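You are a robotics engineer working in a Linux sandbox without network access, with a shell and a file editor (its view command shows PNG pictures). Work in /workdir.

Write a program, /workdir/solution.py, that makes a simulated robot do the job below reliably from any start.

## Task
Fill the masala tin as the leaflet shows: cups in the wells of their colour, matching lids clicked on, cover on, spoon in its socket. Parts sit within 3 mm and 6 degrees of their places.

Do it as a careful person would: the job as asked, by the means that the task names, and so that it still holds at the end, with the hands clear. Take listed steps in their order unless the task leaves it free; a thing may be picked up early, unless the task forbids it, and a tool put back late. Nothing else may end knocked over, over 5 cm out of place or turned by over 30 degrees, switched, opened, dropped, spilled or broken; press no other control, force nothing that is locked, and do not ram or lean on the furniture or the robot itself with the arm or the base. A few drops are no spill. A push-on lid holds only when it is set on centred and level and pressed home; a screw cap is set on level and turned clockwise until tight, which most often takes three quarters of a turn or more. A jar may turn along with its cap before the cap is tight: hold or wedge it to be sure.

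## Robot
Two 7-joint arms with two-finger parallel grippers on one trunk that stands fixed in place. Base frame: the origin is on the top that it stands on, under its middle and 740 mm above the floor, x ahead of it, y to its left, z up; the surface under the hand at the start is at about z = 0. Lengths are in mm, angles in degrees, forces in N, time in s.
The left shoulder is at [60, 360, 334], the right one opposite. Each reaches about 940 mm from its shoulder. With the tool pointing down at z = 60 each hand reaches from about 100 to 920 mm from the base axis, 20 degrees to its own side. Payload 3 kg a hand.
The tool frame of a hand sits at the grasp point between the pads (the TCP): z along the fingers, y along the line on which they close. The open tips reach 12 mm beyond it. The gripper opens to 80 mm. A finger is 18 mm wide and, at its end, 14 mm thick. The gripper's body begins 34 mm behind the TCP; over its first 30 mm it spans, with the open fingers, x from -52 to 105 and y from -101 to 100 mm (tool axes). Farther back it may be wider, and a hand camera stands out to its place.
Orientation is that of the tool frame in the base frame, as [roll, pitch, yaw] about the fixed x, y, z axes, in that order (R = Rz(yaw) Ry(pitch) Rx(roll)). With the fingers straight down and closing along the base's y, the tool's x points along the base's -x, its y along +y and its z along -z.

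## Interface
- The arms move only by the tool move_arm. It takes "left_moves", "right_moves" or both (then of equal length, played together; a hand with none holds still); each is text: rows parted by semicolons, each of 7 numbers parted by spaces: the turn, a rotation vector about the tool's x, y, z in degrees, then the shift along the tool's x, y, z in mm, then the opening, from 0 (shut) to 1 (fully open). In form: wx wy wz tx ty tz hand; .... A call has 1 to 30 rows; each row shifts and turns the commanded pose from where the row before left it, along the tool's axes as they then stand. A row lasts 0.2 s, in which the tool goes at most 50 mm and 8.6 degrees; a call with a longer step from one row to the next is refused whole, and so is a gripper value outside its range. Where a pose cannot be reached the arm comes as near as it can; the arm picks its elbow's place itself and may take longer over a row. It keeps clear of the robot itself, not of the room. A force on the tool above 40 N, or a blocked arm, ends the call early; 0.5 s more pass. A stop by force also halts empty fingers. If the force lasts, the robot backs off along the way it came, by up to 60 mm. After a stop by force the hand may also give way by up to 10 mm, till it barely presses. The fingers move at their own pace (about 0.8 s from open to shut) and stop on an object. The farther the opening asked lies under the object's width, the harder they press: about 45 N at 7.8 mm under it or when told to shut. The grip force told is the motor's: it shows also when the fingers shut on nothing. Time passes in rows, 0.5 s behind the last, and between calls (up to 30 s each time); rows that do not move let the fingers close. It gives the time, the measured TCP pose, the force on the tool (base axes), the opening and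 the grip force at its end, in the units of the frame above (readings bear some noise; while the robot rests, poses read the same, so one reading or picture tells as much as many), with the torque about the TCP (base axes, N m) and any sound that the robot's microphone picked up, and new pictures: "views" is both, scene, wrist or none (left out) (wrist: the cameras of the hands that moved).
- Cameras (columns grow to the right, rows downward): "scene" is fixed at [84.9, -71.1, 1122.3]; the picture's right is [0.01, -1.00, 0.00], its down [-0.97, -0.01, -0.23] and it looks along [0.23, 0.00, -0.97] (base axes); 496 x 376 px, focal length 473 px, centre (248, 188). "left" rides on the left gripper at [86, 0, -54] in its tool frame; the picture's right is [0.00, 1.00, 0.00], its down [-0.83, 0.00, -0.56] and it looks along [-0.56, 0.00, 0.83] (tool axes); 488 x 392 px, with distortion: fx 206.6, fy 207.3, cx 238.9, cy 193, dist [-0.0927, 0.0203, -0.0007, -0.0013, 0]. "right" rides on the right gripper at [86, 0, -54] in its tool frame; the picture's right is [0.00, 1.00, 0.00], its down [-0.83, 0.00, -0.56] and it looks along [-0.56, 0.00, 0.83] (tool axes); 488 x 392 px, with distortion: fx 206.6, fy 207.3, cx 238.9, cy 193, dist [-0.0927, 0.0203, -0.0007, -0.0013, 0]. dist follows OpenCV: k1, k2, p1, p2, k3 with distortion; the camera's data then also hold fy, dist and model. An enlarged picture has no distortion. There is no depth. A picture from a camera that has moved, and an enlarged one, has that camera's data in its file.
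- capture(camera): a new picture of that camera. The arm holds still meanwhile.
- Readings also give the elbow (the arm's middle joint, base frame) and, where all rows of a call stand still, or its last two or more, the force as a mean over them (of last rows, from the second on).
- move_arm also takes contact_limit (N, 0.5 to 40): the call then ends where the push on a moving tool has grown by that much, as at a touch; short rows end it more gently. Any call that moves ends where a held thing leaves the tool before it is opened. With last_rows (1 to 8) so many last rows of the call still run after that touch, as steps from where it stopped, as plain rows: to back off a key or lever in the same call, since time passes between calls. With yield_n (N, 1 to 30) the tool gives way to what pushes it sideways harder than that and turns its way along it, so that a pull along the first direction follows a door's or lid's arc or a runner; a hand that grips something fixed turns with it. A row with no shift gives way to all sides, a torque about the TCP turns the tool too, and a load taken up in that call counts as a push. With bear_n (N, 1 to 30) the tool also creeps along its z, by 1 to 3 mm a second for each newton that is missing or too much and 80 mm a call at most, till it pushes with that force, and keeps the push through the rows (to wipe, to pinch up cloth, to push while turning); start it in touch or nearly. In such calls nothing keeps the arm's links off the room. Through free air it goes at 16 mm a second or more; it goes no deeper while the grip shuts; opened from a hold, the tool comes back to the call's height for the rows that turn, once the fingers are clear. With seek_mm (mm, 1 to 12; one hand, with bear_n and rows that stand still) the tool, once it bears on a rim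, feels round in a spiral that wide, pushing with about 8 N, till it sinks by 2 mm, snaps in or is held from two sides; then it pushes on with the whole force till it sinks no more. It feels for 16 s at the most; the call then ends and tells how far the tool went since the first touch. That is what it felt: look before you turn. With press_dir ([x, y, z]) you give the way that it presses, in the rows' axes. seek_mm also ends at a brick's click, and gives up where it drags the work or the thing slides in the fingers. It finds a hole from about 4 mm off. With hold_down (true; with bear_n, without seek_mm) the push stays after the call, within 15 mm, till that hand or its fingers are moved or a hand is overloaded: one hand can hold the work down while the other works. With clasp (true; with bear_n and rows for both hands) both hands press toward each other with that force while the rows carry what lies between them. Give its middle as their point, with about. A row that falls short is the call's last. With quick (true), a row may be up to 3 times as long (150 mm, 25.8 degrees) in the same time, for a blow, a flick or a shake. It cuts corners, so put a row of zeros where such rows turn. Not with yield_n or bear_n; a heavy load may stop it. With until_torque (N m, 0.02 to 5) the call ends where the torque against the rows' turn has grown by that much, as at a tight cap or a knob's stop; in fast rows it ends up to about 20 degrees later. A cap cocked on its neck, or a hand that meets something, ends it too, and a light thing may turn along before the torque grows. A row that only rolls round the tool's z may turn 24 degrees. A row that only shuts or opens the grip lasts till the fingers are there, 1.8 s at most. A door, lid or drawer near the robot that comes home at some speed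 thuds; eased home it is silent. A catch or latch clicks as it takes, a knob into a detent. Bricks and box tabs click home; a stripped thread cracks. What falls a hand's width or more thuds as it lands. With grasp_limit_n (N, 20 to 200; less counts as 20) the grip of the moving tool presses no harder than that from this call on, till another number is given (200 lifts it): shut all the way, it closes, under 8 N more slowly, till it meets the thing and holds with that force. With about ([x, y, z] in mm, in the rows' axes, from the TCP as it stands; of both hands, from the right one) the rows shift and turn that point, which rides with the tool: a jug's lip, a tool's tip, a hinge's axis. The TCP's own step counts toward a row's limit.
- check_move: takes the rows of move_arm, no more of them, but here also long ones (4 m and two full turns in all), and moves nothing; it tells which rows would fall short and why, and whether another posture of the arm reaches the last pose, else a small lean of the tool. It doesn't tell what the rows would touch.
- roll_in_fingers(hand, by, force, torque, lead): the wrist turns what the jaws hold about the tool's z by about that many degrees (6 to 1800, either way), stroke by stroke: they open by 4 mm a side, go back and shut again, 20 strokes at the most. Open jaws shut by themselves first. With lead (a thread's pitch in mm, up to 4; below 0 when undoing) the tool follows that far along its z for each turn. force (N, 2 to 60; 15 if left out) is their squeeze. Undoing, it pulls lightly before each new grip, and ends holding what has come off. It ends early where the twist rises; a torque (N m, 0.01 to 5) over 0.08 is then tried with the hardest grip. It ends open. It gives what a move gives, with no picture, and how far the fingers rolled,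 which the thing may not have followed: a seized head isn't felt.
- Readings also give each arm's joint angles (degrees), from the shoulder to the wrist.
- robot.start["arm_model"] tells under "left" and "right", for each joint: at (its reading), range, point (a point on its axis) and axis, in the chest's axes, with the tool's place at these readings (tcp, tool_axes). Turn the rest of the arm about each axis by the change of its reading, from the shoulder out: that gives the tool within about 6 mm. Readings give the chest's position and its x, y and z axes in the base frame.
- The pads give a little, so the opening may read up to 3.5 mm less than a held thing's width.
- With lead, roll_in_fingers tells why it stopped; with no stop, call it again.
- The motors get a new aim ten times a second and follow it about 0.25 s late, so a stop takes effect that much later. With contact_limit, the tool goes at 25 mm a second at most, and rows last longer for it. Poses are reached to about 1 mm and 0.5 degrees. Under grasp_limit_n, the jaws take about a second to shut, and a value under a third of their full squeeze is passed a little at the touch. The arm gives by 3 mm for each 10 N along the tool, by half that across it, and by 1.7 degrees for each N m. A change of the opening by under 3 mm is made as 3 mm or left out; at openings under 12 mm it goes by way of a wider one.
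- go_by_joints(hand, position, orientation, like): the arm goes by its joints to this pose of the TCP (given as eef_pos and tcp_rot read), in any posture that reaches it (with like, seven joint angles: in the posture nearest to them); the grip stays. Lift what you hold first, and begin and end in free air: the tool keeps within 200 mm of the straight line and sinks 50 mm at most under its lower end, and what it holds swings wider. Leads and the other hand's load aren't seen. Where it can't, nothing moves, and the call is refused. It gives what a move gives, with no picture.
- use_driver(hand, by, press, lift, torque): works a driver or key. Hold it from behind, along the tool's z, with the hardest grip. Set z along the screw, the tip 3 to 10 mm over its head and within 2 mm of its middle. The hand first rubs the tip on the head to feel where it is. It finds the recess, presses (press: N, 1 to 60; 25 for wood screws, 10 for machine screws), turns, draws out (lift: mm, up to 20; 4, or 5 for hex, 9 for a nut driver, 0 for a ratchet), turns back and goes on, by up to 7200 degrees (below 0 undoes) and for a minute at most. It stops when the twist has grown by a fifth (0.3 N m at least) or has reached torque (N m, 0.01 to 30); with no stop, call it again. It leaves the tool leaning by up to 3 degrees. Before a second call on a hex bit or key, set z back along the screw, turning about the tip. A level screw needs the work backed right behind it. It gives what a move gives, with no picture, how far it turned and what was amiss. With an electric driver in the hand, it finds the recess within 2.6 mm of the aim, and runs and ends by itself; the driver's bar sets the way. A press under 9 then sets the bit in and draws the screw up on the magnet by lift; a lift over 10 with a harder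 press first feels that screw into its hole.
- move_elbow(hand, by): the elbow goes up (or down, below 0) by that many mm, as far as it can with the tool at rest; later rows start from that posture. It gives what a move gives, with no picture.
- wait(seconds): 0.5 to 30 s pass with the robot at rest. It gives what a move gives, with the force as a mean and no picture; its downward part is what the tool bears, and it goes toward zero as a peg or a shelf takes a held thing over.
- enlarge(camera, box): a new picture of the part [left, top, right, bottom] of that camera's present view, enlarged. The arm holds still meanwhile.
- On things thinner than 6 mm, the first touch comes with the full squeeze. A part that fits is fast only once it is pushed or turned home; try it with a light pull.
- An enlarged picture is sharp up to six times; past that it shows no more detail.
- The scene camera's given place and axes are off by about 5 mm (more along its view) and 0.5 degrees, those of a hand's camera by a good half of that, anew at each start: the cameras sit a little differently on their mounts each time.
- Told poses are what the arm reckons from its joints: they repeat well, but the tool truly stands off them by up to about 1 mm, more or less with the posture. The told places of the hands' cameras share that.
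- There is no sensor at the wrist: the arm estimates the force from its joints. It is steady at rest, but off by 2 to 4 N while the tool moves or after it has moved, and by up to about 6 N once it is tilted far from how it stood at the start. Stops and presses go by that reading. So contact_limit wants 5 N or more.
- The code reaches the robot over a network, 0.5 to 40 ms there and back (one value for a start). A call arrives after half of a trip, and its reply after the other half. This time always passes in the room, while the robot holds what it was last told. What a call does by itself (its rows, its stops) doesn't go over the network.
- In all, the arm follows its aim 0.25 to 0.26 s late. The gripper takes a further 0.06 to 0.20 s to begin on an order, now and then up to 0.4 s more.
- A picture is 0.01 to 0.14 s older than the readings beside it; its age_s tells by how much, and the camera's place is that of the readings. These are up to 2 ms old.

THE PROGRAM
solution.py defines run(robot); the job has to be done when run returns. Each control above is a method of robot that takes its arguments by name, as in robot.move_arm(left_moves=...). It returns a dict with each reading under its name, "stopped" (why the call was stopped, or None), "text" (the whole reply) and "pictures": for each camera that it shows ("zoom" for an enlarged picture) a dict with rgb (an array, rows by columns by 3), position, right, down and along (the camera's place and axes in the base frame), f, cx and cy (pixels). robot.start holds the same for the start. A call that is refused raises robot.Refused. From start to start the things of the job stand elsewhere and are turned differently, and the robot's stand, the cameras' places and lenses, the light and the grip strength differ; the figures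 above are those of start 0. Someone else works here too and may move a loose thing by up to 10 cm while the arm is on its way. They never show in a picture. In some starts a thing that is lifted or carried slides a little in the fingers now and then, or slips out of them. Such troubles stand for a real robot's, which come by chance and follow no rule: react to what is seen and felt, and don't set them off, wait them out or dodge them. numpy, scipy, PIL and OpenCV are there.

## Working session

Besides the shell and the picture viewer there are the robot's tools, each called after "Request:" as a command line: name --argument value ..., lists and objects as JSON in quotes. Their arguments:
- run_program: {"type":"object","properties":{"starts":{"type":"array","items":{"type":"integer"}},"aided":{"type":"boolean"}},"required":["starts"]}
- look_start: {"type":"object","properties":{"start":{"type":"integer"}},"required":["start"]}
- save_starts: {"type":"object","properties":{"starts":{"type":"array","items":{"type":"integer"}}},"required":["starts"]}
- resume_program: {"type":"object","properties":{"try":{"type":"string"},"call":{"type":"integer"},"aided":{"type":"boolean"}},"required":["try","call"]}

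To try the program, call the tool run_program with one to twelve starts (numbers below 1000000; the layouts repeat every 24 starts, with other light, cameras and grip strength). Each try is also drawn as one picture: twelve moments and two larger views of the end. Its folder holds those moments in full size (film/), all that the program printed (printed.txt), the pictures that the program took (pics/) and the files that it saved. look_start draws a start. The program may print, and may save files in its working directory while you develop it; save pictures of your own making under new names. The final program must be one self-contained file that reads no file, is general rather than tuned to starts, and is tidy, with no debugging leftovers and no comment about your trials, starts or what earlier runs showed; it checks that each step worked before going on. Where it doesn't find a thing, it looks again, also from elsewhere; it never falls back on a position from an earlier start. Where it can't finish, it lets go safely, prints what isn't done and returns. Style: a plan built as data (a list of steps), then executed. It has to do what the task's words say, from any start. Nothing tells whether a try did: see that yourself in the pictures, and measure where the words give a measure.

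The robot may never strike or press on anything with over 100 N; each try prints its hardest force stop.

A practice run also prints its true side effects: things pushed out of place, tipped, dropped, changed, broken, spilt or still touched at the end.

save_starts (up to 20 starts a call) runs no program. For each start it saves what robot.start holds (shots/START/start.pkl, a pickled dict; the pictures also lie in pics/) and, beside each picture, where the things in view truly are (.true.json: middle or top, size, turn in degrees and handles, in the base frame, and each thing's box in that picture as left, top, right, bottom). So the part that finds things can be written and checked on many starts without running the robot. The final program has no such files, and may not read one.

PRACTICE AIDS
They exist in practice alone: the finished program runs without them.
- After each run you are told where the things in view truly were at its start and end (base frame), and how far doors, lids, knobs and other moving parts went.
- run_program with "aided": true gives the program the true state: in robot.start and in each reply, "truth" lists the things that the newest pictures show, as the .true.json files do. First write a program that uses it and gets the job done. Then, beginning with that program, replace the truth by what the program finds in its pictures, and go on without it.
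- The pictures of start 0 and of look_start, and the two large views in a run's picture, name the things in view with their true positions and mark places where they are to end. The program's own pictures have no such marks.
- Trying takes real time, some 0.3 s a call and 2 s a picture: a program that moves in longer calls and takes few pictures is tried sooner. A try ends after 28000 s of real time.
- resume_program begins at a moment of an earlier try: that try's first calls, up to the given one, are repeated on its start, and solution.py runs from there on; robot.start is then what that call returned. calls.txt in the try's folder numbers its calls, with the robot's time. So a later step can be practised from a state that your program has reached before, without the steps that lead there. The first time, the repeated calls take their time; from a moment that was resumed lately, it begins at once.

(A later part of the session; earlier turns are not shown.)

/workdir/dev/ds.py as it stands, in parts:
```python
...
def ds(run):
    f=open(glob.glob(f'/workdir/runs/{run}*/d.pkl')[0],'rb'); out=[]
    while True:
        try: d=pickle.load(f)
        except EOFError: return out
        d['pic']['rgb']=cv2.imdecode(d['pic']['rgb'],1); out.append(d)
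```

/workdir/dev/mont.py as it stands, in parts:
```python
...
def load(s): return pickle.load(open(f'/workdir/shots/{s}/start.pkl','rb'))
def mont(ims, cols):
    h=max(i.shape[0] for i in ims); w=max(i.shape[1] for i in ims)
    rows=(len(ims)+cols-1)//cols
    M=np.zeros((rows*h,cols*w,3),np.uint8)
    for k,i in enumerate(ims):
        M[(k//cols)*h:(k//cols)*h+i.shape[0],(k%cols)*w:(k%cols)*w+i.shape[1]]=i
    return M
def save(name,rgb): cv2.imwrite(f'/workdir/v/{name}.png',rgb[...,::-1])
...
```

```bash
cd /workdir && cat src/40_plan.py src/50_view.py
```

```text
# ------------------------------------------------------------------- planning

HOVER = 76.0                         # a hand looks at a thing from this far before taking it
FREE_HEIGHT = 104.0                  # a TCP this high passes over all that stands on the table
PARK = np.array([330.0, 640.0, 320.0, 45.0, 0.0])
MIRROR = {"left": np.array([1, 1, 1, 1, 1]), "right": np.array([1, -1, 1, -1, 1])}
ALL_ROUND = np.arange(0, 360, 15)
LEANS = (0, 15, -15, 30, -30, 45, 55)
SPOON_LEAN = 45.0                    # taken at this lean, the spoon is upright at the opposite one


def backed(poses, distance):
    """The poses drawn back along the fingers, and no lower than the free height."""
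    poses = poses - distance * np.concatenate([tool_axes(poses)[..., 2], np.zeros(poses.shape[:-1] + (2,))], -1)
    return raised(poses, np.maximum(FREE_HEIGHT - poses[..., 2], 0))


@dataclass
class Transfer:
    """One way to take a thing and bring it somewhere."""
    arm: Arm
    hold: Hold
    heading: float                   # the heading that the thing counts as having when it is taken
    posture: np.ndarray              # from which the hand looks at it and goes down to it
    way: np.ndarray                  # the hand's poses: lifted, on the way, over the goal, at the goal
    merit: float


class Planner:
    """Finds clear ways for one arm at a time, while the other is parked."""

    def __init__(self, arms, bench):
        self.arms, self.bench = arms, bench
        self.parked = {arm: arm.chain.postures((PARK * MIRROR[arm.side])[None], PLAIN_STYLES)[0][0] for arm in arms}
        stops = np.array([(x, y, 300, heading, 0) for x, y in ((380, -40), (400, 250), (380, 560), (250, 680))
                          for heading in range(0, 360, 60)], float)
        self.stops = {arm: arm.chain.postures(stops * MIRROR[arm.side], PLAIN_STYLES[:1])[0] for arm in arms}
        self.styles, self.margin = PLAIN_STYLES, BODY_MARGIN
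        self.failed = []             # arms and grasp poses that came to nothing

    def other(self, arm):
        return next(other for other in self.arms if other is not arm)

    def room(self, arm, *without, parked=True):
        other = self.other(arm)
        spheres = other.chain.spheres((self.parked[other] if parked else other.joints)[None], FULL_OPENING)
        return Room(np.vstack([POST_POLE, spheres[0][0], spheres[1][0]]), self.bench.columns(*without), self.bench.leaflet, self.margin)

    def route(self, arm, goal):
        """Postures through which the empty hand gets to this one, by up to two stops."""
        room, chain, stops = self.room(arm, parked=False), arm.chain, self.stops[arm]
        needed = min(0, chain.slack(np.array([arm.joints, goal]), room, arm.opening).min() - 2)
        if chain.swing(arm.joints, goal, room, arm.opening)[0] > needed:
            return [goal]
        firsts = np.flatnonzero(chain.swing(arm.joints, stops, room, arm.opening) > needed)
        lasts = np.flatnonzero(chain.swing(goal, stops, room, arm.opening) > needed)
        pairs = sorted(product(firsts, lasts), key=lambda pair: np.abs(
            np.diff([arm.joints, *stops[list(pair)], goal], axis=0)).max(1).sum() + 60 * (pair[0] != pair[1]))
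        for first, last in pairs[:40]:
            if first == last or chain.swing(stops[first], stops[last], room, arm.opening)[0] > 0:
                return [stops[i] for i in dict.fromkeys((first, last))] + [goal]
        raise Trouble(f"no clear way for the {arm.side} arm")

    def outlook(self, arm, poses):
        """The best clear posture at one of these poses, or None."""
        joints, which = arm.chain.postures(poses, PLAIN_STYLES)
        if not len(joints):
            return None
        slack = arm.chain.slack(joints, self.room(arm), FULL_OPENING)
        merit = np.where(slack > 0, np.minimum(slack, 12) - 0.5 * which - np.abs(joints[:, 2]) / 30, -np.inf)
        return joints[merit.argmax()] if slack.max() > 0 else None

    def grasps(self, arm, thing, hold, headings):
        """Clear ways down to the thing, the best first: headings, postures over it and at it, slack."""
        poses = hold.hand(turned(thing.place, headings))
        fresh = [not any(arm is tried and length((pose - bad)[:3]) < 20 and abs(wrap(pose[3] - bad[3])) < 25
                         and abs(pose[4] - bad[4]) < 5 for tried, bad in self.failed) for pose in poses]
        poses, headings = poses[fresh], np.asarray(headings)[fresh]
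        above, which = arm.chain.postures(backed(poses, HOVER), self.styles) if len(poses) else ([], [])
        if not len(which):
            return []
        room, opening = self.room(arm, thing), KINDS[thing.kind].opening
        at, slack = arm.chain.sweep(above, np.stack([backed(poses, HOVER), poses], 1)[which], room, opening)
        slack = np.minimum(slack, arm.chain.slack(above, room, opening))
        best = {which[i]: i for i in np.argsort(slack - np.abs(above[:, 2]) / 20) if slack[i] > 0}
        ease = np.abs(above[:, 6] - arm.chain.limits[6].mean()) / 25
        return [(headings[which[i]], above[i], at[i], slack[i]) for i in sorted(best.values(), key=lambda i: ease[i] - slack[i])]

    def carry(self, arm, thing, hold, joints, starts, goals):
        """For hands that hold the thing at the starts: the best way of each to one of the goals, and its merit."""
        kind, chain = KINDS[thing.kind], arm.chain
        room, load = self.room(arm, thing), hold.load(thing)
        ends = hold.hand(goals)
        postures, which = chain.postures(ends, self.styles)
        good = np.unique(which[chain.slack(postures, room, kind.width + LOOSE) > 0]) if len(which) else []
        ways, merits = np.zeros((len(starts), 4, 5)), np.full(len(starts), -np.inf)
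        if not len(good):
            return ways, merits
        # Each end at the heading that keeps the wrist within its turn, and for each start the least turns only.
        ends, goals = ends[good], goals[good]
        swing = bearing(ends[:, :2] - chain.base) - bearing(starts[:, None, :2] - chain.base)
        roll = (joints[:, 6, None] - chain.limits[6].mean()) * chain.sense
        turn = roll + wrap(swing) - wrap(roll + swing - (ends[:, 3] - starts[:, 3, None]))
        order = np.argsort(np.abs(turn), axis=1)
        order = order[:, np.unique(np.linspace(0, len(ends) - 1, 8).astype(int))]
        start, end = np.repeat(np.arange(len(starts)), order.shape[1]), order.ravel()
        last = ends[end]
        last[:, 3] = starts[start, 3] + turn[start, end]
        bottoms = np.array([hold.place(pose)[2] for pose in starts])
        for rank, (height, bend) in enumerate(product(kind.heights, (None, 0.0, 0.6))):
            lifted = raised(starts[start], np.maximum(height - bottoms[start], 0))
            over = raised(last, height - goals[end, 2])
            between = (lifted + over) / 2
            if bend is not None:
                between = lifted + bend * (over - lifted)
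                between[:, 0] = np.maximum(between[:, 0], 370)
            way = np.stack([starts[start], lifted, between, over, last], 1)
            moved, rising = chain.sweep(joints[start], way[:, :2], room, kind.width)
            moved, passing = chain.sweep(moved, way[:, 1:4], room, kind.width, load)
            live = np.flatnonzero(np.minimum(rising, passing) > 0)
            if len(live):
                slack = chain.sweep(moved[live], way[live, 3:], room, kind.width + LOOSE)[1]
                slack = np.min([slack, rising[live], passing[live]], 0)
                for i, merit in zip(live, np.where(slack > 0, slack - np.abs(turn[start, end][live]) / 40 - rank, -np.inf)):
                    if merit > merits[start[i]]:
                        ways[start[i]], merits[start[i]] = way[i, 1:], merit
            if merits.max() > 8 - rank:
                break
        return ways, merits

    def transfer(self, thing, holds, goals):
        """The best way to bring the thing to one of the goals, or None; earlier holds are preferred."""
        headings = [thing.place[3]] if thing.kind == "spoon" else ALL_ROUND
        nearest = sorted(self.arms, key=lambda arm: length(thing.place[:2] - arm.chain.base))
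        options = []
        for (rank, hold), arm in product(enumerate(holds), nearest):
            grasps = self.grasps(arm, thing, hold, headings)[:8]
            if grasps:
                heading, above, at, slack = map(np.array, zip(*grasps))
                ways, merits = self.carry(arm, thing, hold, at, hold.hand(turned(thing.place, heading)), goals)
                merits += 2 * np.minimum(slack, 15) - np.arange(len(slack)) / 2 - 3 * rank
                options += [Transfer(arm, hold, heading[i], above[i], ways[i], merits[i])
                            for i in np.flatnonzero(np.isfinite(merits))]
            if any(option.merit > 33 - 3 * rank for option in options):
                break
        return max(options, key=lambda option: option.merit, default=None)

    def homeward(self, thing):
        """The best way to bring the thing straight to where it belongs, or None."""
        home, grip = self.bench.home(thing), np.array(KINDS[thing.kind].grip, float)
        hold = Hold(grip, 0, SPOON_LEAN if thing.kind == "spoon" else 0)
        return self.transfer(thing, [hold], turned(home, home[3] + ALL_ROUND))

    def spots(self, thing, serves):
        """What serves() makes of a few free spots on the table near the thing, some within each arm's reach."""
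        grid = np.array(list(product(range(200, 620, 30), range(-600, 601, 30))), float)
        x, y, _, radius, _ = self.bench.columns(thing).T
        free = (np.hypot(grid[:, :1] - x, grid[:, 1:] - y) - radius).min(1)
        free = np.minimum(free, self.bench.leaflet.gap(np.column_stack([grid, 0 * grid])) - 40)
        free -= {"cover": COVER_RADIUS, "spoon": SPOON_LENGTH / 2}.get(thing.kind, CUP_RADIUS)
        reach = np.array([length(grid - arm.chain.base) for arm in self.arms])
        order = np.argsort(length(grid - thing.place[:2]) - 4 * np.minimum(free, 65))
        found, tried, was = [], [], thing.place
        for handy in (reach < 640) & (reach.min(0) > 330) & (free > 24):
            enough, most = len(found) + 2, len(tried) + 7
            for spot in grid[order[handy[order]]]:
                if len(found) < enough and len(tried) < most and all(length(spot - other) > 70 for other in tried):
                    tried.append(spot)
                    found += serves(spot)
        thing.place = was
        return found

    def aside(self, thing):
        """The best way to bring a thing that is awkward to take to a place where it is not, or None."""
        def serves(spot):
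            thing.place = np.r_[spot, 0, 0, 0]
            return [turned(thing.place, ALL_ROUND[::2])] if self.homeward(thing) else []

        goals = self.spots(thing, serves)
        grip = np.array(KINDS[thing.kind].grip, float)
        holds = [Hold(grip + (np.clip(lean / 5, -6, 6), 0, abs(lean) / 20), 0, lean) for lean in LEANS]
        for self.styles, self.margin in ((PLAIN_STYLES, BODY_MARGIN), (PLAIN_STYLES + ODD_STYLES, BODY_MARGIN - 10)):
            transfer = goals and self.transfer(thing, holds, np.vstack(goals))
            if transfer:
                return transfer
        return None


# ------------------------------------------------------- pictures and outlines

class View:
    """One picture of a hand's camera: where points fall in it, what hides them, and its edges."""

    def __init__(self, picture, arm, spheres):
        self.arm, self.spheres = arm, spheres
        self.colour = cv2.GaussianBlur(picture["rgb"].astype(np.float32), (0, 0), 0.7)
        self.size = np.array(self.colour.shape[1::-1])
        self.told = np.array(picture["position"], float)
        self.axes = np.array([picture["right"], picture["down"], picture["along"]], float)
        self.focal = np.array([picture["f"], picture.get("fy", picture["f"])])
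        self.centre = np.array([picture["cx"], picture["cy"]]) - 0.5
        self.lens = picture.get("dist", np.zeros(5))
        self.tone = np.log(self.colour + 18)     # in it, an edge is as strong in the shade as in the light
        self.tensors = {}

    @property
    def eye(self):
        return self.told + self.arm.mount @ self.axes

    def project(self, points):
        """Pixels of points; those that the lens doesn't take in fall far outside the picture."""
        local = (points - self.eye) @ self.axes.T
        depth = np.maximum(local[..., 2], 1e-3)
        x, y = local[..., 0] / depth, local[..., 1] / depth
        k1, k2, p1, p2, _ = self.lens
        r2 = x * x + y * y
        gain = 1 + r2 * (k1 + k2 * r2)
        pixels = np.stack([x * gain + 2 * p1 * x * y + p2 * (r2 + 2 * x * x),
                           y * gain + 2 * p2 * x * y + p1 * (r2 + 2 * y * y)], -1) * self.focal + self.centre
        return np.where(r2[..., None] < 3.5, pixels, -1e3)

    def normals(self, points, tangents):
        """Pixels of an outline's points, and the outline's normals there."""
        pixels = self.project(points)
        along = self.project(points + 0.1 * tangents) - pixels
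        return pixels, along[..., ::-1] * (1, -1) / (length(along)[..., None] + 1e-9)

    def scale(self, point):
        """Pixels to the mm at this point."""
        return self.focal[0] / length(point - self.eye)

    def sees(self, points, tubes=(), leaflet=None):
        """Which points lie in the picture, hidden neither by the robot nor by tubes (x, y, bore, radius, bottom, top)."""
        pixels, rays = self.project(points), self.eye - points
        clear = np.all((pixels > 2) & (pixels < self.size - 3), -1)
        towards = self.eye - self.spheres[:, :3]
        share = np.clip(rays @ towards.T / (rays * rays).sum(-1)[..., None], 0, 1)
        missed = (towards * towards).sum(1) - share * (2 * rays @ towards.T - share * (rays * rays).sum(-1)[..., None])
        clear &= np.all(missed > self.spheres[:, 3] ** 2, -1)
        for x, y, bore, radius, bottom, top in tubes:
            low, high = (np.clip((z - points[..., 2]) / rays[..., 2], 0, 1)[..., None] for z in (bottom + 0.5, top - 0.5))
            first, last = (points[..., :2] - (x, y) + share * rays[..., :2] for share in (low, high))
            span = last - first
            nearest = first + span * np.clip(-(first * span).sum(-1) / ((span * span).sum(-1) + 1e-9), 0, 1)[..., None]
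            clear &= ((low == high)[..., 0] | (length(nearest) > radius - 0.7)
                      | (np.maximum(length(first), length(last)) < bore + 0.7))
        if leaflet is not None:
            for share in np.linspace(0, 0.7, 15):
                clear &= leaflet.gap(at_height(points + share * rays, 0)) > 8
        return clear

    def edginess(self, pixels, normals, blur):
        """How clearly an edge runs across these normals, from -1 (it runs along them) to 1."""
        if blur not in self.tensors:
            self.tensors[blur] = edge_field(self.tone, blur)
        field = sample(self.tensors[blur], pixels)
        return field[..., 0] * (normals[..., 0] ** 2 - normals[..., 1] ** 2) + field[..., 1] * 2 * normals.prod(-1)


def sample(image, pixels):
    flat = pixels.reshape(-1, pixels.shape[-2], 2).astype(np.float32)
    return cv2.remap(image, flat, None, cv2.INTER_LINEAR, borderMode=cv2.BORDER_REPLICATE).reshape(*pixels.shape[:-1], -1)


def edge_field(tone, blur):
    """Edges as vectors at twice their normal's angle: near 1 long where they are clear, near 0 in grain."""
    smooth = cv2.GaussianBlur(tone, (0, 0), blur)
    gx, gy = (cv2.Sobel(smooth, -1, *order, scale=blur / 8) for order in ((1, 0), (0, 1)))
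    xx, yy, xy = (gx * gx).sum(-1), (gy * gy).sum(-1), (gx * gy).sum(-1)
    return np.dstack([xx - yy, 2 * xy]) / (xx + yy + CLEAR_EDGE ** 2)[..., None]


CLEAR_EDGE = 0.05


def circle(radius, z, centre=(0, 0), spacing=3.0):
    """Points (with their tangents beside them) round a level circle."""
    angles = np.linspace(0, 360, max(12, int(2 * np.pi * radius / spacing)), endpoint=False)
    return np.hstack([at_height(radius * unit(angles) + centre, z), at_height(unit(angles + 90), 0)])


def line(first, last, spacing=3.0):
    first, last = np.array(first, float), np.array(last, float)
    points = np.linspace(first, last, int(length(last - first) / spacing) + 2)
    return np.hstack([points, np.broadcast_to((last - first) / length(last - first), points.shape)])


def flanks(radius, first, last, eye):
    """The two edges of a rod between these points, as seen from the eye."""
    first, last = np.array(first, float), np.array(last, float)
    axis = (last - first) / length(last - first)
    towards = eye - first - (eye - first) @ axis * axis
    if length(towards) < 1.3 * radius:
        return np.zeros((0, 6))
    near, towards = radius / length(towards), towards / length(towards)
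    offsets = [radius * (near * towards + side * np.sqrt(1 - near ** 2) * np.cross(axis, towards)) for side in (-1, 1)]
    return np.vstack([line(first + offset, last + offset) for offset in offsets])


def placed(outline, places):
    """An outline's points and tangents in the base frame, for a place or a batch of places."""
    axes = np.swapaxes(thing_axes(places), -1, -2)
    return outline[:, :3] @ axes + places[..., None, :3], outline[:, 3:] @ axes


def match(view, outline, places, blur=1.0):
    """How well the outline lies on edges at these places, up to 1."""
    return view.edginess(*view.normals(*placed(outline, places)), blur).mean(-1)


def refine(view, outline, place, spread):
    """Pull the outline onto the edges near it; spread tells how far each part of the place may be off."""
    guess, spread = place, np.array(spread, float)
    scale = view.scale(placed(outline, place)[0].mean(0))
    for reach in np.maximum(np.array([2.2, 1.6, 1.2, 0.9, 0.7, 0.6]) * scale, 1.5):
        pixels, normals = view.normals(*placed(outline, place))
        steps = np.arange(-int(2 * reach) - 2, int(2 * reach) + 3) / 2
        profiles = sample(view.tone, pixels[:, None] + steps[:, None] * normals[:, None])
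        slopes = length(profiles[:, 4:] - profiles[:, :-4])
        steps = steps[2:-2]
        peaks = np.zeros_like(slopes)
        peaks[:, 1:-1] = slopes[:, 1:-1] * (slopes[:, 1:-1] >= np.maximum(slopes[:, 2:], slopes[:, :-2]))
        peaks = peaks ** 2 / (peaks ** 2 + (3 * CLEAR_EDGE) ** 2) * (1 - (steps / (reach + 0.5)) ** 2) ** 2
        offsets, weights = steps[peaks.argmax(1)] / scale, peaks.max(1)
        nudged = view.project(placed(outline, place + 0.05 * np.eye(5))[0])
        rates = ((nudged - pixels) * normals).sum(-1).T / (0.05 * scale) * spread
        weighted = rates * weights[:, None]
        change = np.linalg.solve(weighted.T @ rates + np.eye(5), weighted.T @ offsets + (guess - place) / (spread + 1e-9))
        place = place + change * spread
    return place
```

```bash
cd /workdir && cat dev/aid.py dev/e7.py dev/mk.sh dev/ds.py dev/vb.py dev/c1.py dev/mont.py dev/p1.py dev/p2.py dev/lay.py
```

```text
import pickle, time, zlib
def log(*a):
    s=' '.join(str(np.round(x,1).tolist()) if isinstance(x,np.ndarray) else (f'{x:.1f}' if isinstance(x,float) else str(x)) for x in a)
    open('log.txt','a').write(s+'\n')
def extra(r): return [l for l in r['text'].split('\n') if not l.startswith(('t:','left_','right_','chest','left joints','right joints','pictures'))]
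def proj(p,P):
    d=np.array(P,float)-p['position']; z=d@p['along']
    x,y=(d@p['right'])/z,(d@p['down'])/z
    k=p['dist']; r2=x*x+y*y; f=1+k[0]*r2+k[1]*r2*r2
    return np.array([p['cx']+p['f']*x*f,p['cy']+p['fy']*y*f])
_call=Arm.call
def call(self,control,**k):
    t0=time.time(); r=_call(self,control,**k)
    if 'truth' in r:
        t=r['truth']; t=t['things'] if isinstance(t,dict) else t
        TRUTH.update({x['name']:x for x in t}); SEEN[:]=[x['name'] for x in t]
    if control in('move_arm','go_by_joints'):
        log('     ',self.side[0],control[:4],r['t'],f'{time.time()-t0:.1f}s',self.measured,'F',self.force,'w',self.width,{a:b for a,b in k.items() if a in('contact_limit','bear_n','seek_mm')} or '',extra(r) or '')
    return r
Arm.call=call; TRUTH={}; SEEN=[]; D=[]
class Aid:
    def __init__(s,robot):
        s.robot=robot; s.arms=[Arm(robot,x) for x in SIDES]; s.bench=Bench(); s.planner=Planner(s.arms,s.bench)
        t=robot.start['truth']; TRUTH.update({x['name']:x for x in (t['things'] if isinstance(t,dict) else t)})
    def shot(s,tag,arm,at=None,zoom=None):
        if at is None: r=arm.call('capture',camera=arm.side)
        else:
            c=proj(s.wide,at); h=np.array([244,196])/zoom; c=np.clip(c,h,[488,392]-h)
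            r=arm.call('enlarge',camera=arm.side,box=[int(v) for v in np.r_[c-h,c+h]])
        p=dict(list(r['pictures'].values())[0])
        if at is None: s.wide=p
        q=dict(p); q['rgb']=cv2.imencode('.png',p['rgb'])[1]
        with open('d.pkl','ab') as f: pickle.dump(dict(tag=tag,side=arm.side,pose=arm.measured,axes=arm.axes,width=arm.width,joints=[a.joints for a in s.arms],pic=q,truth=dict(TRUTH),seen=list(SEEN),held=arm.held and arm.held.name,hold=arm.hold and (arm.hold.offset,arm.hold.turn,arm.hold.lean),home=[t.name for t in s.bench.things.values() if t.home]),f)
        s.update()
    def update(s):
        b=s.bench
        for n,t in TRUTH.items():
            c=np.array(t['centre'][:2])
            if n=='masala tin base':
                b.set_tin(np.r_[c-14.5*unit(t['yaw']),0,t['yaw'],0])
                if b.leaflet.half>1000: b.leaflet=Leaflet(np.array([605,c[1]+25]),90,235)
            elif n=='leaflet': pass
            else:
                th=b.things[{'masala tin cover':'cover','spice spoon':'spoon'}.get(n,n)]
                if th.home or any(a.held is th for a in s.arms): continue
                th.place=np.r_[c-52*unit(-90),6,-90,0] if th.kind=='spoon' else np.r_[c,0,0,0]
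    def go(s,arm,posture,opening=None):
        o=s.planner.other(arm)
        if np.abs(o.joints-s.planner.parked[o]).max()>10:
            for q in s.planner.route(o,s.planner.parked[o]): o.swing(q)
        if opening: arm.fingers(opening)
        for q in s.planner.route(arm,posture): arm.swing(q)
    def survey(s):
        for a in s.arms: a.slide(np.r_[min(a.pose[0],440),a.pose[1],340,0,0])
        for a in s.arms:
            for y in (130,480):
                for p in ((0,34) if y<200 else (34,)):
                    q=s.planner.outlook(a,np.array([[410,y,340,0,p]])*MIRROR[a.side]); s.go(a,q); s.shot('survey',a)
    def calibrate(s,a):
        tin=s.bench.tin.place
        for h,z,p in ((0,130,0),(90,130,0),(180,130,0),(270,130,0)):
            q=s.planner.outlook(a,np.array([[*(tin[:2]-20*unit(h+d)),z+dz,h+d,p] for dz in (0,50,100) for d in (0,20,-20)]))
            if q is None: log('no calib',a.side,h); continue
            s.go(a,q); s.shot('calib',a)
    def take(s,t,tr):
        a=tr.arm; K=KINDS[t.kind]; log('take',t.name,a.side,t.place,'lean',tr.hold.lean,'h',tr.heading,'merit',tr.merit)
        s.go(a,tr.posture,K.opening); was=t.place.copy(); s.shot('hover '+t.name,a)
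        if length(was-t.place)>6: log('## MOVED',t.name,was,t.place); return False
        s.shot('hoverz '+t.name,a,t.place[:3]+(0,0,25),1.6 if t.kind=='cover' else 3.5)
        g=tr.hold.hand(turned(t.place,[tr.heading]))[0]; dh=360*round((a.pose[3]-g[3])/360); g[3]+=dh; way=tr.way+(0,0,0,dh,0)
        if not a.in_reach([g,*way[:-1]]): log('## not in reach',t.name); s.planner.failed.append((a,g)); return False
        a.slide(backed(g,HOVER))
        if a.slide(g,touch=8): log('## BUMP',t.name); s.shot('bump',a); a.slide(backed(g,HOVER)); return False
        a.fingers(0); log('  width',a.width); s.t0=time.time(); a.held=t; a.hold=Hold.between(np.r_[t.place[:3],g[3]-tr.hold.turn,0],a.measured); a.check_grip(); t.place=None
        a.slide(way[0],shift=25); a.slide(*way[1:3]); s.way=way
        return True
    def drop(s,a,lift=True):
        t=a.held; a.held=None; t.place=a.hold.place(a.measured); a.hold=None
        a.fingers(KINDS[t.kind].width+LOOSE); a.slide(raised(a.pose,max(30,FREE_HEIGHT-a.pose[2])),shift=25)
    def tell(s,t):
        n={'cover':'masala tin cover','spoon':'spice spoon'}.get(t.name,t.name); x=TRUTH[n]; return x['centre'],x['tilt'],x['foot_top_z']
    def fetch(s,t):
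        if t.place is None: log('## unknown',t.name); return None
        for k in range(6):
            tr=s.planner.homeward(t); direct=tr is not None
            tr=tr or s.planner.aside(t)
            if tr is None: log('## NO PLAN',t.name,t.place); s.planner.styles,s.planner.margin=PLAIN_STYLES,BODY_MARGIN; return None
            ok=s.take(t,tr); s.planner.styles,s.planner.margin=PLAIN_STYLES,BODY_MARGIN
            if not ok: continue
            if direct: return tr.arm
            a=tr.arm; s.shot('aside '+t.name,a); a.slide(raised(s.way[3],12),shift=20); a.slide(raised(s.way[3],-3),shift=3,touch=6); s.drop(a); s.shot('left '+t.name,a); log('## aside',t.name,s.tell(t))
def one(s,t,off):
        n=t.name; a=s.fetch(t)
        if a is None: return
        home=s.bench.home(t); home[3]=s.way[3][3]
        a.slide(raised(s.way[3],KINDS[t.kind].heights[0]-home[2]))
        s.shot('over '+n,a); s.shot('overz '+n,a,home[:3]+(0,0,40),1.5 if t.kind=='cover' else 2.2)
        c,tilt,ft=s.tell(t); m=a.hold.place(a.measured); d=np.r_[c[:2],ft[0]]-m[:3]
        if length(d)>2 or tilt>1: log('## SLID',n,d,tilt,'h',a.pose[3]%360); home[:3]-=d
        home[:2]+=off
        goal=a.hold.hand(home); entry={'cup':10,'lid':7,'cover':15}[t.kind]
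        a.slide(raised(goal,entry+12),shift=20); a.slide(raised(goal,entry+4),shift=10); m0=a.measured.copy()
        hit=a.slide(raised(a.pose,-entry-6),shift=2.5,touch=8)
        msg=[n,a.side[0],'off',length(off+(m0-goal)[:2]),'dz',(a.measured-goal)[2]]
        if a.measured[2]-goal[2]>(2.5 if t.kind!='lid' else 3):
            sn=a.press(12 if t.kind!='lid' else 28,5); msg+=['seek',sn,(a.measured-goal)[2]]
            if t.kind=='lid' and not sn: sn=a.press(28); msg+=['press',sn,(a.measured-goal)[2]]
        elif t.kind=='lid':
            sn=a.press(28); msg+=['press',sn,(a.measured-goal)[2]]
        s.drop(a); t.home=True; s.shot('after '+n,a); c,tilt,ft=s.tell(t); log('##',*msg,'->',length(c[:2]-s.bench.home(t)[:2]),tilt,ft)
def run(robot):
    s=Aid(robot); s.survey(); rng=np.random.default_rng(int(abs(robot.start['left_eef_pos'][0])))
    for a in s.arms: s.calibrate(a)
    offs=dict(zip(SPICES,(0,1.5,2,2.5,3,4,5)))
    for n in [x+' cup' for x in SPICES]+[x+' lid' for x in SPICES]+['cover']:
        t=s.bench.things[n]
        if t.kind=='lid' and not s.bench.things[t.spice+' cup'].home: continue
        for k in range(4):
            try: one(s,t,(0 if t.kind=='cup' else offs.get(t.spice,2.5))*unit(rng.uniform(0,360))); break
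            except Trouble as e:
                log('## TROUBLE',n,e); s.planner.styles,s.planner.margin=PLAIN_STYLES,BODY_MARGIN
                for a in s.arms:
                    if a.held:
                        if a.width>KINDS[t.kind].width-3: return
                        log('##   at',a.measured); a.held=a.hold=None; a.fingers(60); a.slide(raised(a.pose,max(10,150-a.pose[2]))); s.shot('fell '+n,a); log('##   lies',s.tell(t))
                        if s.tell(t)[1]>5 or s.tell(t)[2][0]>1: return
#!/bin/bash
cd /workdir; cat src/00_head.py src/10_kin.py src/20_bench.py src/30_arm.py src/40_plan.py dev/aid.py "$@" > solution.py
import pickle,cv2,numpy as np,glob
from mont import mont,save
def ds(run):
    f=open(glob.glob(f'/workdir/runs/{run}*/d.pkl')[0],'rb'); out=[]
    while True:
        try: d=pickle.load(f)
        except EOFError: return out
        d['pic']['rgb']=cv2.imdecode(d['pic']['rgb'],1); out.append(d)
import glob,pickle,time,sys
exec(''.join(open(f).read() for f in sorted(glob.glob('/workdir/src/[0-6]*.py'))))
from ds import *
np.set_printoptions(suppress=True,linewidth=200,precision=1)
class R: pass
def arms_of(start):
    r=R(); r.start=pickle.load(open(f'/workdir/shots/{start%24}/start.pkl','rb')); return [Arm(r,x) for x in SIDES]
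def view(d,arms):
    a=arms[SIDES.index(d['side'])]; S=[POST_FOOT,POST_POLE]
    for x,q in zip(arms,d['joints']):
        l,h=x.chain.spheres(q[None],d['width'] if x is a else 80)
        if x is a: h=hand_spheres(d['width']); h[:,:3]=h[:,:3]@d['axes'].T+d['pose'][:3]; h=h[None]
        S+=[l[0],h[0]]
    S=np.vstack(S); S=S[length(S[:,:3]-d['pic']['position'])>S[:,3]+15]
    return View(d['pic'],a,S)
def tplace(d,n):
    t=d['truth'][{'tin':'masala tin base','cover':'masala tin cover','spoon':'spice spoon'}.get(n,n)]; c=np.array(t['centre'][:2])
    if n=='tin': return np.r_[c-14.5*unit(t['yaw']),0,t['yaw'],0]
    return np.r_[c,t['foot_top_z'][0],0,0]
def draw(v,pts,sc=2,im=None,col=(0,255,0)):
    if im is None: im=cv2.resize(np.clip(255*(v.colour/255)**.7,0,255).astype('u1'),None,fx=sc,fy=sc,interpolation=cv2.INTER_CUBIC)
    for u in v.project(pts): cv2.circle(im,tuple(int(x*16) for x in (u+.5)*sc-.5),12,col,-1,cv2.LINE_AA,4)
    return im
from vb import *
def tin_outline():
    W=[(0,0)]+list(WELL_RING*unit(np.arange(30,360,60)))
    return np.vstack([circle(RIM_RADIUS,RIM_TOP,spacing=5),circle(RIM_BORE,RIM_TOP,spacing=5),circle(SOCKET_RADIUS,SOCKET_TOP,(SOCKET_ARM,0),2),circle(SOCKET_BORE,SOCKET_TOP,(SOCKET_ARM,0),2)]+[circle(r,z,w,4) for w in W for r,z in((WELL_RADIUS,WELL_TOP),(LABEL_RADIUS,4.5))]),W
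O,W=tin_outline()
def tubes(p): return [(*(p[:2]+thing_axes(p)[:2,:2]@w),WELL_RADIUS,34,0,WELL_TOP) for w in W]+[(*p[:2],RIM_BORE,RIM_RADIUS,0,RIM_TOP)]
def calib(D,arms,show=False):
  ims=[]
  for a in arms:
    rows=[];rhs=[]
    for d in D:
        if d['tag'].startswith('calib') and d['side']==a.side:
            v=view(d,arms); p0=tplace(d,'tin'); o=O[v.sees(placed(O,p0)[0],tubes(p0))]
            g=np.array(list(product(np.arange(-9,10,1.5),np.arange(-9,10,1.5),np.arange(-12,13,3),[0],[0])))+p0
            p=g[match(v,o[::2],g,1.5).argmax()]; p=refine(v,o,p,(10,10,10,5,0)); p=refine(v,o,p,(10,10,10,5,0))
            if show: print(a.side,d['tag'],d['pose'][2:],p-p0,match(v,o,p).round(2), v.axes@(p-p0)[:3])
            rows.append(np.c_[-v.axes.T,np.eye(3)[:,:2]]); rhs.append((p-p0)[:3])
            if len(ims)<4: ims.append(draw(v,placed(o,p)[0]))
    x=np.linalg.lstsq(np.vstack(rows),np.hstack(rhs),rcond=None)[0]; a.mount=x[:3]; print(a.side,x,'res',np.abs(np.vstack(rows)@x-np.hstack(rhs)).max().round(2))
  if show: save('a',mont(ims,2))
if __name__=='__main__':
  for run,s in (('013_start18',18),('013_start22',22)):
    calib(ds(run),arms_of(s),s==22)
import pickle, numpy as np, cv2, sys
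def load(s): return pickle.load(open(f'/workdir/shots/{s}/start.pkl','rb'))
def mont(ims, cols):
    h=max(i.shape[0] for i in ims); w=max(i.shape[1] for i in ims)
    rows=(len(ims)+cols-1)//cols
    M=np.zeros((rows*h,cols*w,3),np.uint8)
    for k,i in enumerate(ims):
        M[(k//cols)*h:(k//cols)*h+i.shape[0],(k%cols)*w:(k%cols)*w+i.shape[1]]=i
    return M
def save(name,rgb): cv2.imwrite(f'/workdir/v/{name}.png',rgb[...,::-1])
if __name__=='__main__':
    for g in range(2):
        ims=[]
        for s in range(g*6,g*6+6):
            im=load(s)['pictures']['scene']['rgb'].copy()
            cv2.putText(im,str(s),(5,20),0,0.7,(255,255,0),2); ims.append(im)
        save(f'scenes{g}',mont(ims,3))
import glob,pickle,time,sys
exec(''.join(open(f).read() for f in sorted(glob.glob('../src/[0-4]*.py'))))
from lay import layout
np.set_printoptions(suppress=True,linewidth=200,precision=0)
class R: pass
def setup(s):
    r=R(); r.start=pickle.load(open(f'../shots/{s}/start.pkl','rb')); arms=[Arm(r,x) for x in SIDES]; b=Bench(); T=layout(s)
    for n,t in T.items():
        c=np.array(t['centre'][:2])
        if n=='masala tin base': b.tin.place=np.r_[c-14.5*unit(t['yaw']),0,t['yaw'],0]
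        elif n=='masala tin cover': b.things['cover'].place=np.r_[c,0,0,0]
        elif n=='spice spoon': b.things['spoon'].place=np.r_[c-52*unit(-90),6,-90,0]
        elif n!='leaflet': b.things[n].place=np.r_[c,0,0,0]
    b.leaflet=Leaflet(np.array([610,b.tin.place[1]]),90,230)
    return arms,b,Planner(arms,b)
if __name__=='__main__':
  for s in map(int,sys.argv[1:]):
    arms,b,P=setup(s); out=[]; t0=time.time()
    for a in arms: a.joints=P.parked[a]
    for n in [x+' cup' for x in SPICES]+[x+' lid' for x in SPICES]+['cover']:
        t=b.things[n]
        if t.place is None: t.home=True; t.place=b.home(t); continue
        tr=P.homeward(t)
        if tr is None:
            tr=P.aside(t); k=P.margin
            rt=''
            if tr:
                tr.arm.opening=KINDS[t.kind].opening
                try: rt=len(P.route(tr.arm,tr.posture))
                except Trouble: rt='X'
            P.styles,P.margin=PLAIN_STYLES,22
            out.append(f'<{t.kind}{t.place[:2]}:'+('NONE>' if tr is None else f'T{k} {tr.hold.lean}{tr.arm.side[0]} m{tr.merit:.0f}/{rt}>'))
        else:
            tr.arm.opening=KINDS[t.kind].opening
            try: rt=len(P.route(tr.arm,tr.posture))
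            except Trouble: rt='X'
            out.append(f'{tr.merit:.0f}/{rt}' if tr.merit<25 or rt=='X' else '.')
        t.home=True; t.place=b.home(t)
    print(s,f'{time.time()-t0:.0f}s',' '.join(out),flush=True)
from p1 import *
import re
for run,s in (('014_start18',18),('014_start20',20),('014_start5',5)):
  arms,b,P=setup(s); seen=set()
  for l in open(f'../runs/{run}/calls.txt'):
    if 'go_by_joints' in l:
        m=re.search(r'like\W+([-\d., e]+)\]',l)
        if not m: print(l[:300]); break
        q=np.array([eval(m[1])]); a=arms['right' in l[:80]]; c=a.chain; p=c.forward(q)[0,:3,3]
        arm,hand=c.spheres(q,36); limbs=arm[:,c.part!='base']; room=P.room(a)
        g=[sphere_gap(limbs,POST_POLE)[0],sphere_gap(hand,POST_POLE)[0],sphere_gap(limbs,POST_FOOT)[0],sphere_gap(hand,POST_FOOT)[0],sphere_gap(limbs,room.robot[len(POST_POLE):])[0],sphere_gap(hand,room.robot[len(POST_POLE):])[0]]
        if min(g)<70 and tuple(p.round()) not in seen: seen.add(tuple(p.round())); print(run,l.split()[0],a.side,p,q[0],np.array(g))
import json,glob,numpy as np,pickle
def layout(s):
    T={}
    for f in glob.glob(f'/workdir/shots/{s}/pics/*.true.json'):
        for t in json.load(open(f))['things']: T[t['name']]=t
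    return T
if __name__=='__main__':
    for s in range(24):
        T=layout(s); d=pickle.load(open(f'/workdir/shots/{s}/start.pkl','rb'))
        g=lambda n,k:[int(v) for v in np.atleast_1d(T[n][k])] if n in T else None
        print(s,len(T),g('leaflet','centre'),g('leaflet','size'),g('leaflet','yaw'),'sp',g('spice spoon','centre'),g('spice spoon','yaw'),'tin',g('masala tin base','centre'),g('masala tin base','yaw'),'cov',g('masala tin cover','centre'),np.round(d['left_eef_pos']).astype(int),np.round(d['right_eef_pos']).astype(int))
    print(T.get('spice spoon'),T.get('leaflet'))
```

View /workdir/start0/pics/000_scene.png

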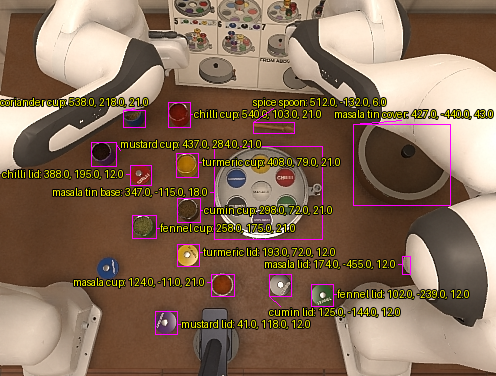

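```bash
cd /workdir/dev && cat > t1.py <<'E'
from vb import *
D=ds('014_start5')
print([ (d['tag'],d['side'][0]) for d in D][:40])
S=[d for d in D if d['tag']=='survey']
save('a',mont([d['pic']['rgb'][::-1,::-1] for d in S],3))
print([d['pose'] for d in S])
print(S[-1]['truth']['fennel cup'])
E
python3 t1.py
```

```text
[('survey', 'l'), ('survey', 'l'), ('survey', 'l'), ('survey', 'r'), ('survey', 'r'), ('survey', 'r'), ('calib', 'l'), ('calib', 'l'), ('calib', 'l'), ('calib', 'l'), ('calib', 'r'), ('calib', 'r'), ('calib', 'r'), ('calib', 'r'), ('hover masala cup', 'l'), ('hoverz masala cup', 'l'), ('over masala cup', 'l'), ('overz masala cup', 'l'), ('after masala cup', 'l'), ('hover fennel cup', 'l'), ('hoverz fennel cup', 'l'), ('over fennel cup', 'l'), ('overz fennel cup', 'l'), ('after fennel cup', 'l'), ('hover chilli cup', 'r'), ('hoverz chilli cup', 'r'), ('over chilli cup', 'r'), ('overz chilli cup', 'r'), ('after chilli cup', 'r'), ('hover turmeric cup', 'r'), ('hoverz turmeric cup', 'r'), ('over turmeric cup', 'r'), ('overz turmeric cup', 'r'), ('after turmeric cup', 'r'), ('hover coriander cup', 'l'), ('hoverz coriander cup', 'l'), ('aside coriander cup', 'l'), ('left coriander cup', 'l'), ('hover coriander cup', 'l'), ('hoverz coriander cup', 'l')]
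[array([409.6, 129.8, 339.9,   0. ,  -0.1]), array([409.6, 129.8, 339.4,  -0.1,  33.9]), array([410.7, 479.6, 340.4,   0. ,  34. ]), array([ 409.5, -129.5,  340.1,    0. ,    0.1]), array([ 410.4, -130.6,  339.9,    0. ,   34. ]), array([ 409.3, -480.5,  340.3,   -0.2,   33.7])]
{'name': 'fennel cup', 'centre': [458.0, 480.0, 21.0], 'size': [49.0, 49.0, 42.0], 'yaw': 112.0, 'tilt': 0, 'foot_top_z': [0.0, 42.0]}
```

View /workdir/v/a.png

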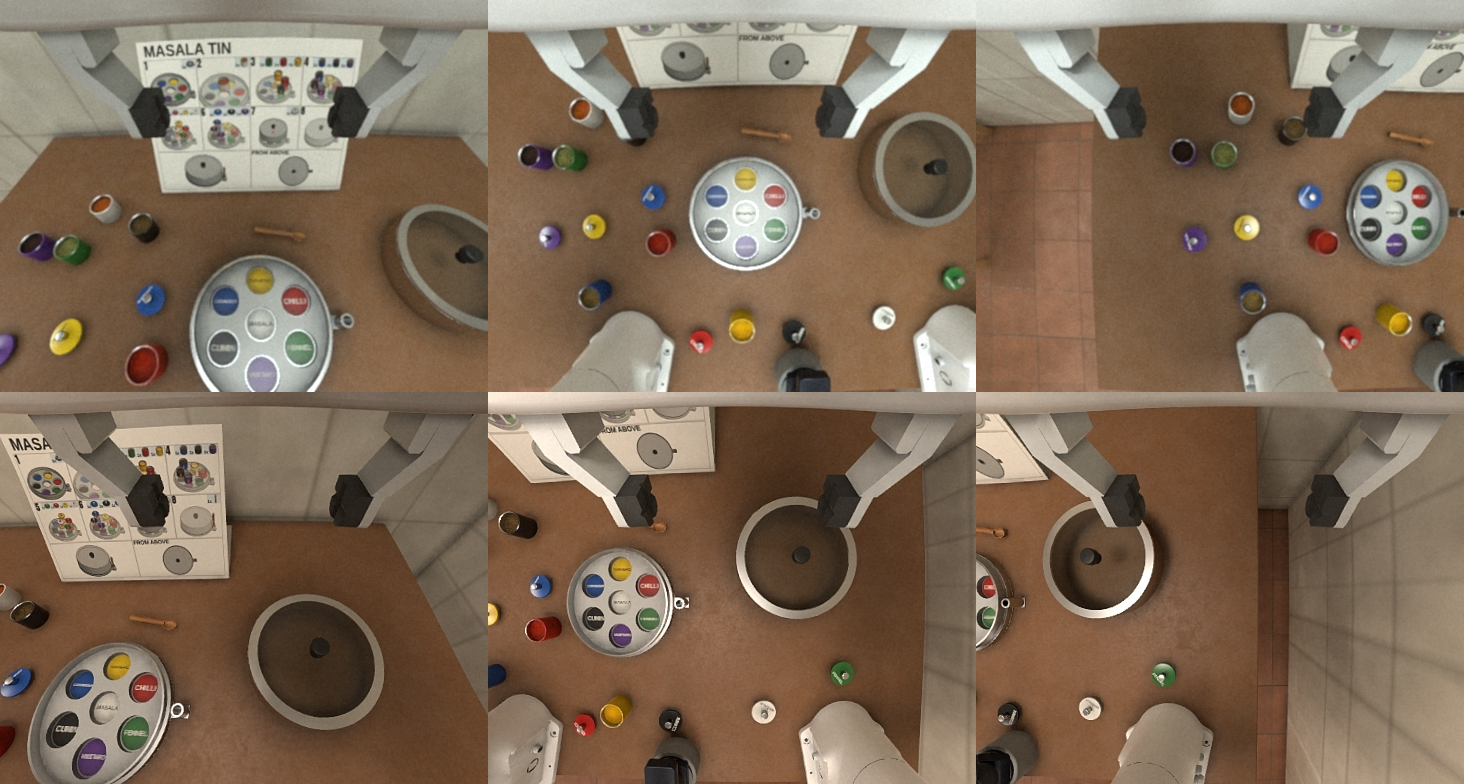

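```bash
cd /workdir/dev && cat > t1.py <<'E'
from mont import *
ims=[]
for s in range(24):
    im=cv2.resize(load(s)['pictures']['scene']['rgb'],None,fx=.56,fy=.56,interpolation=cv2.INTER_AREA).copy(); cv2.putText(im,str(s),(5,20),0,0.6,(255,255,0),2); ims.append(im)
save('a',mont(ims,6))
E
python3 t1.py
```

```text
(no output)
```

View /workdir/v/a.png

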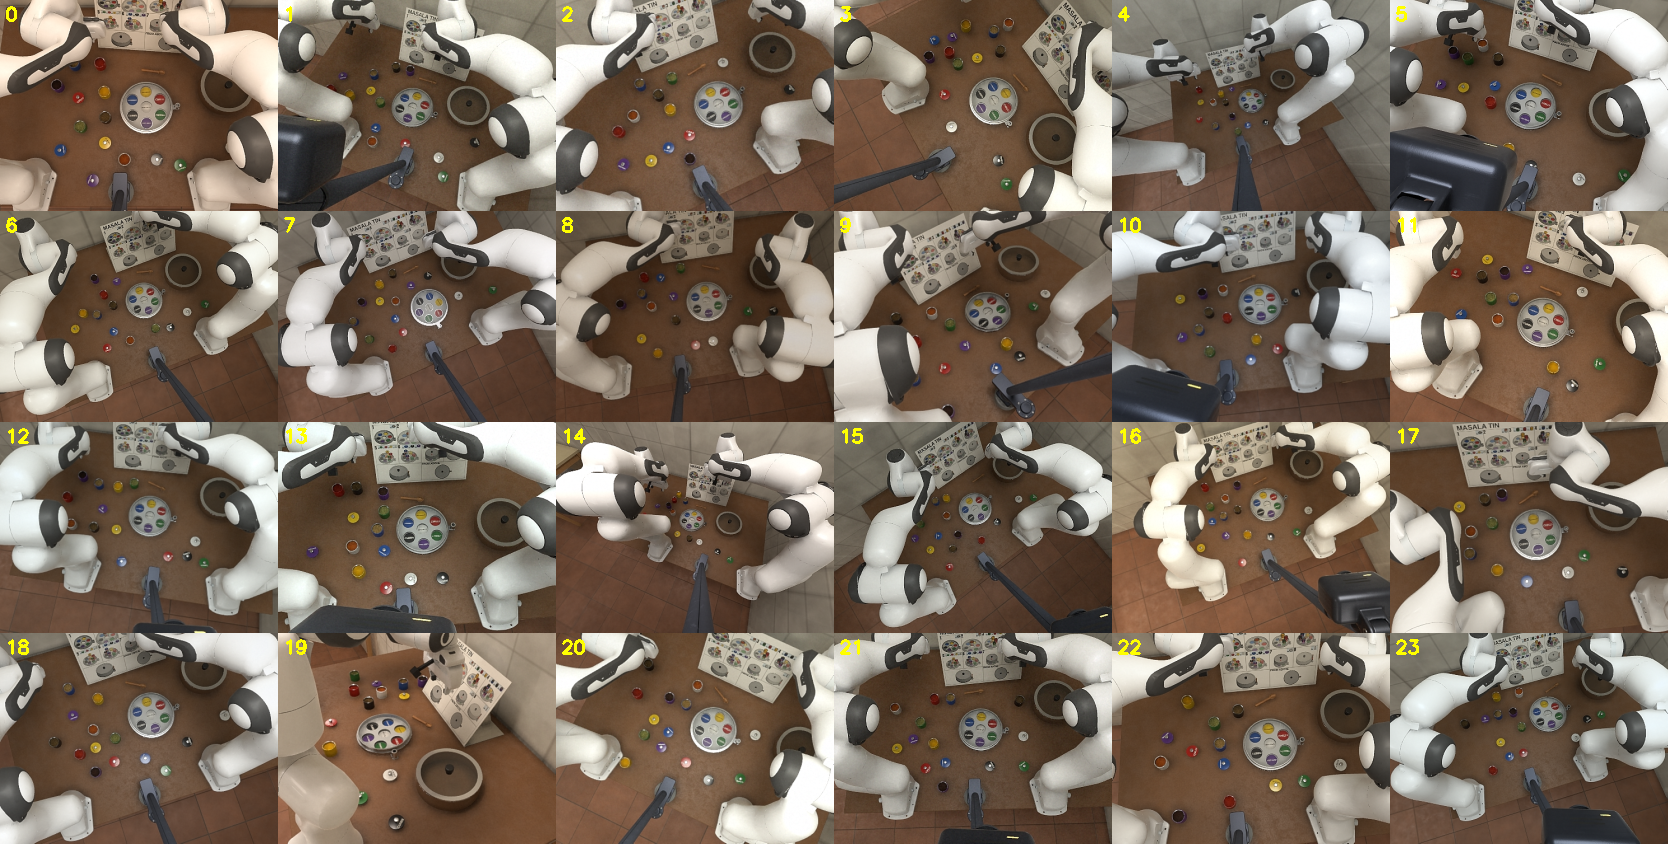

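```bash
cd /workdir/dev && cat > t1.py <<'E'
from vb import *
D=ds('014_start5')
g=lambda t:[d for d in D if d['tag']==t][-1]['pic']['rgb'][::-1,::-1]
print([d['tag'] for d in D][-14:])
save('a',mont([g(t) for t in ('hover fennel cup','hoverz fennel cup','overz fennel cup','hoverz chilli lid','overz chilli lid','after chilli lid','hover cover','overz cover','after cover')],3))
E
python3 t1.py
```

```text
['hover mustard lid', 'hoverz mustard lid', 'aside mustard lid', 'left mustard lid', 'hover mustard lid', 'hoverz mustard lid', 'over mustard lid', 'overz mustard lid', 'after mustard lid', 'hover cover', 'hoverz cover', 'over cover', 'overz cover', 'after cover']
```

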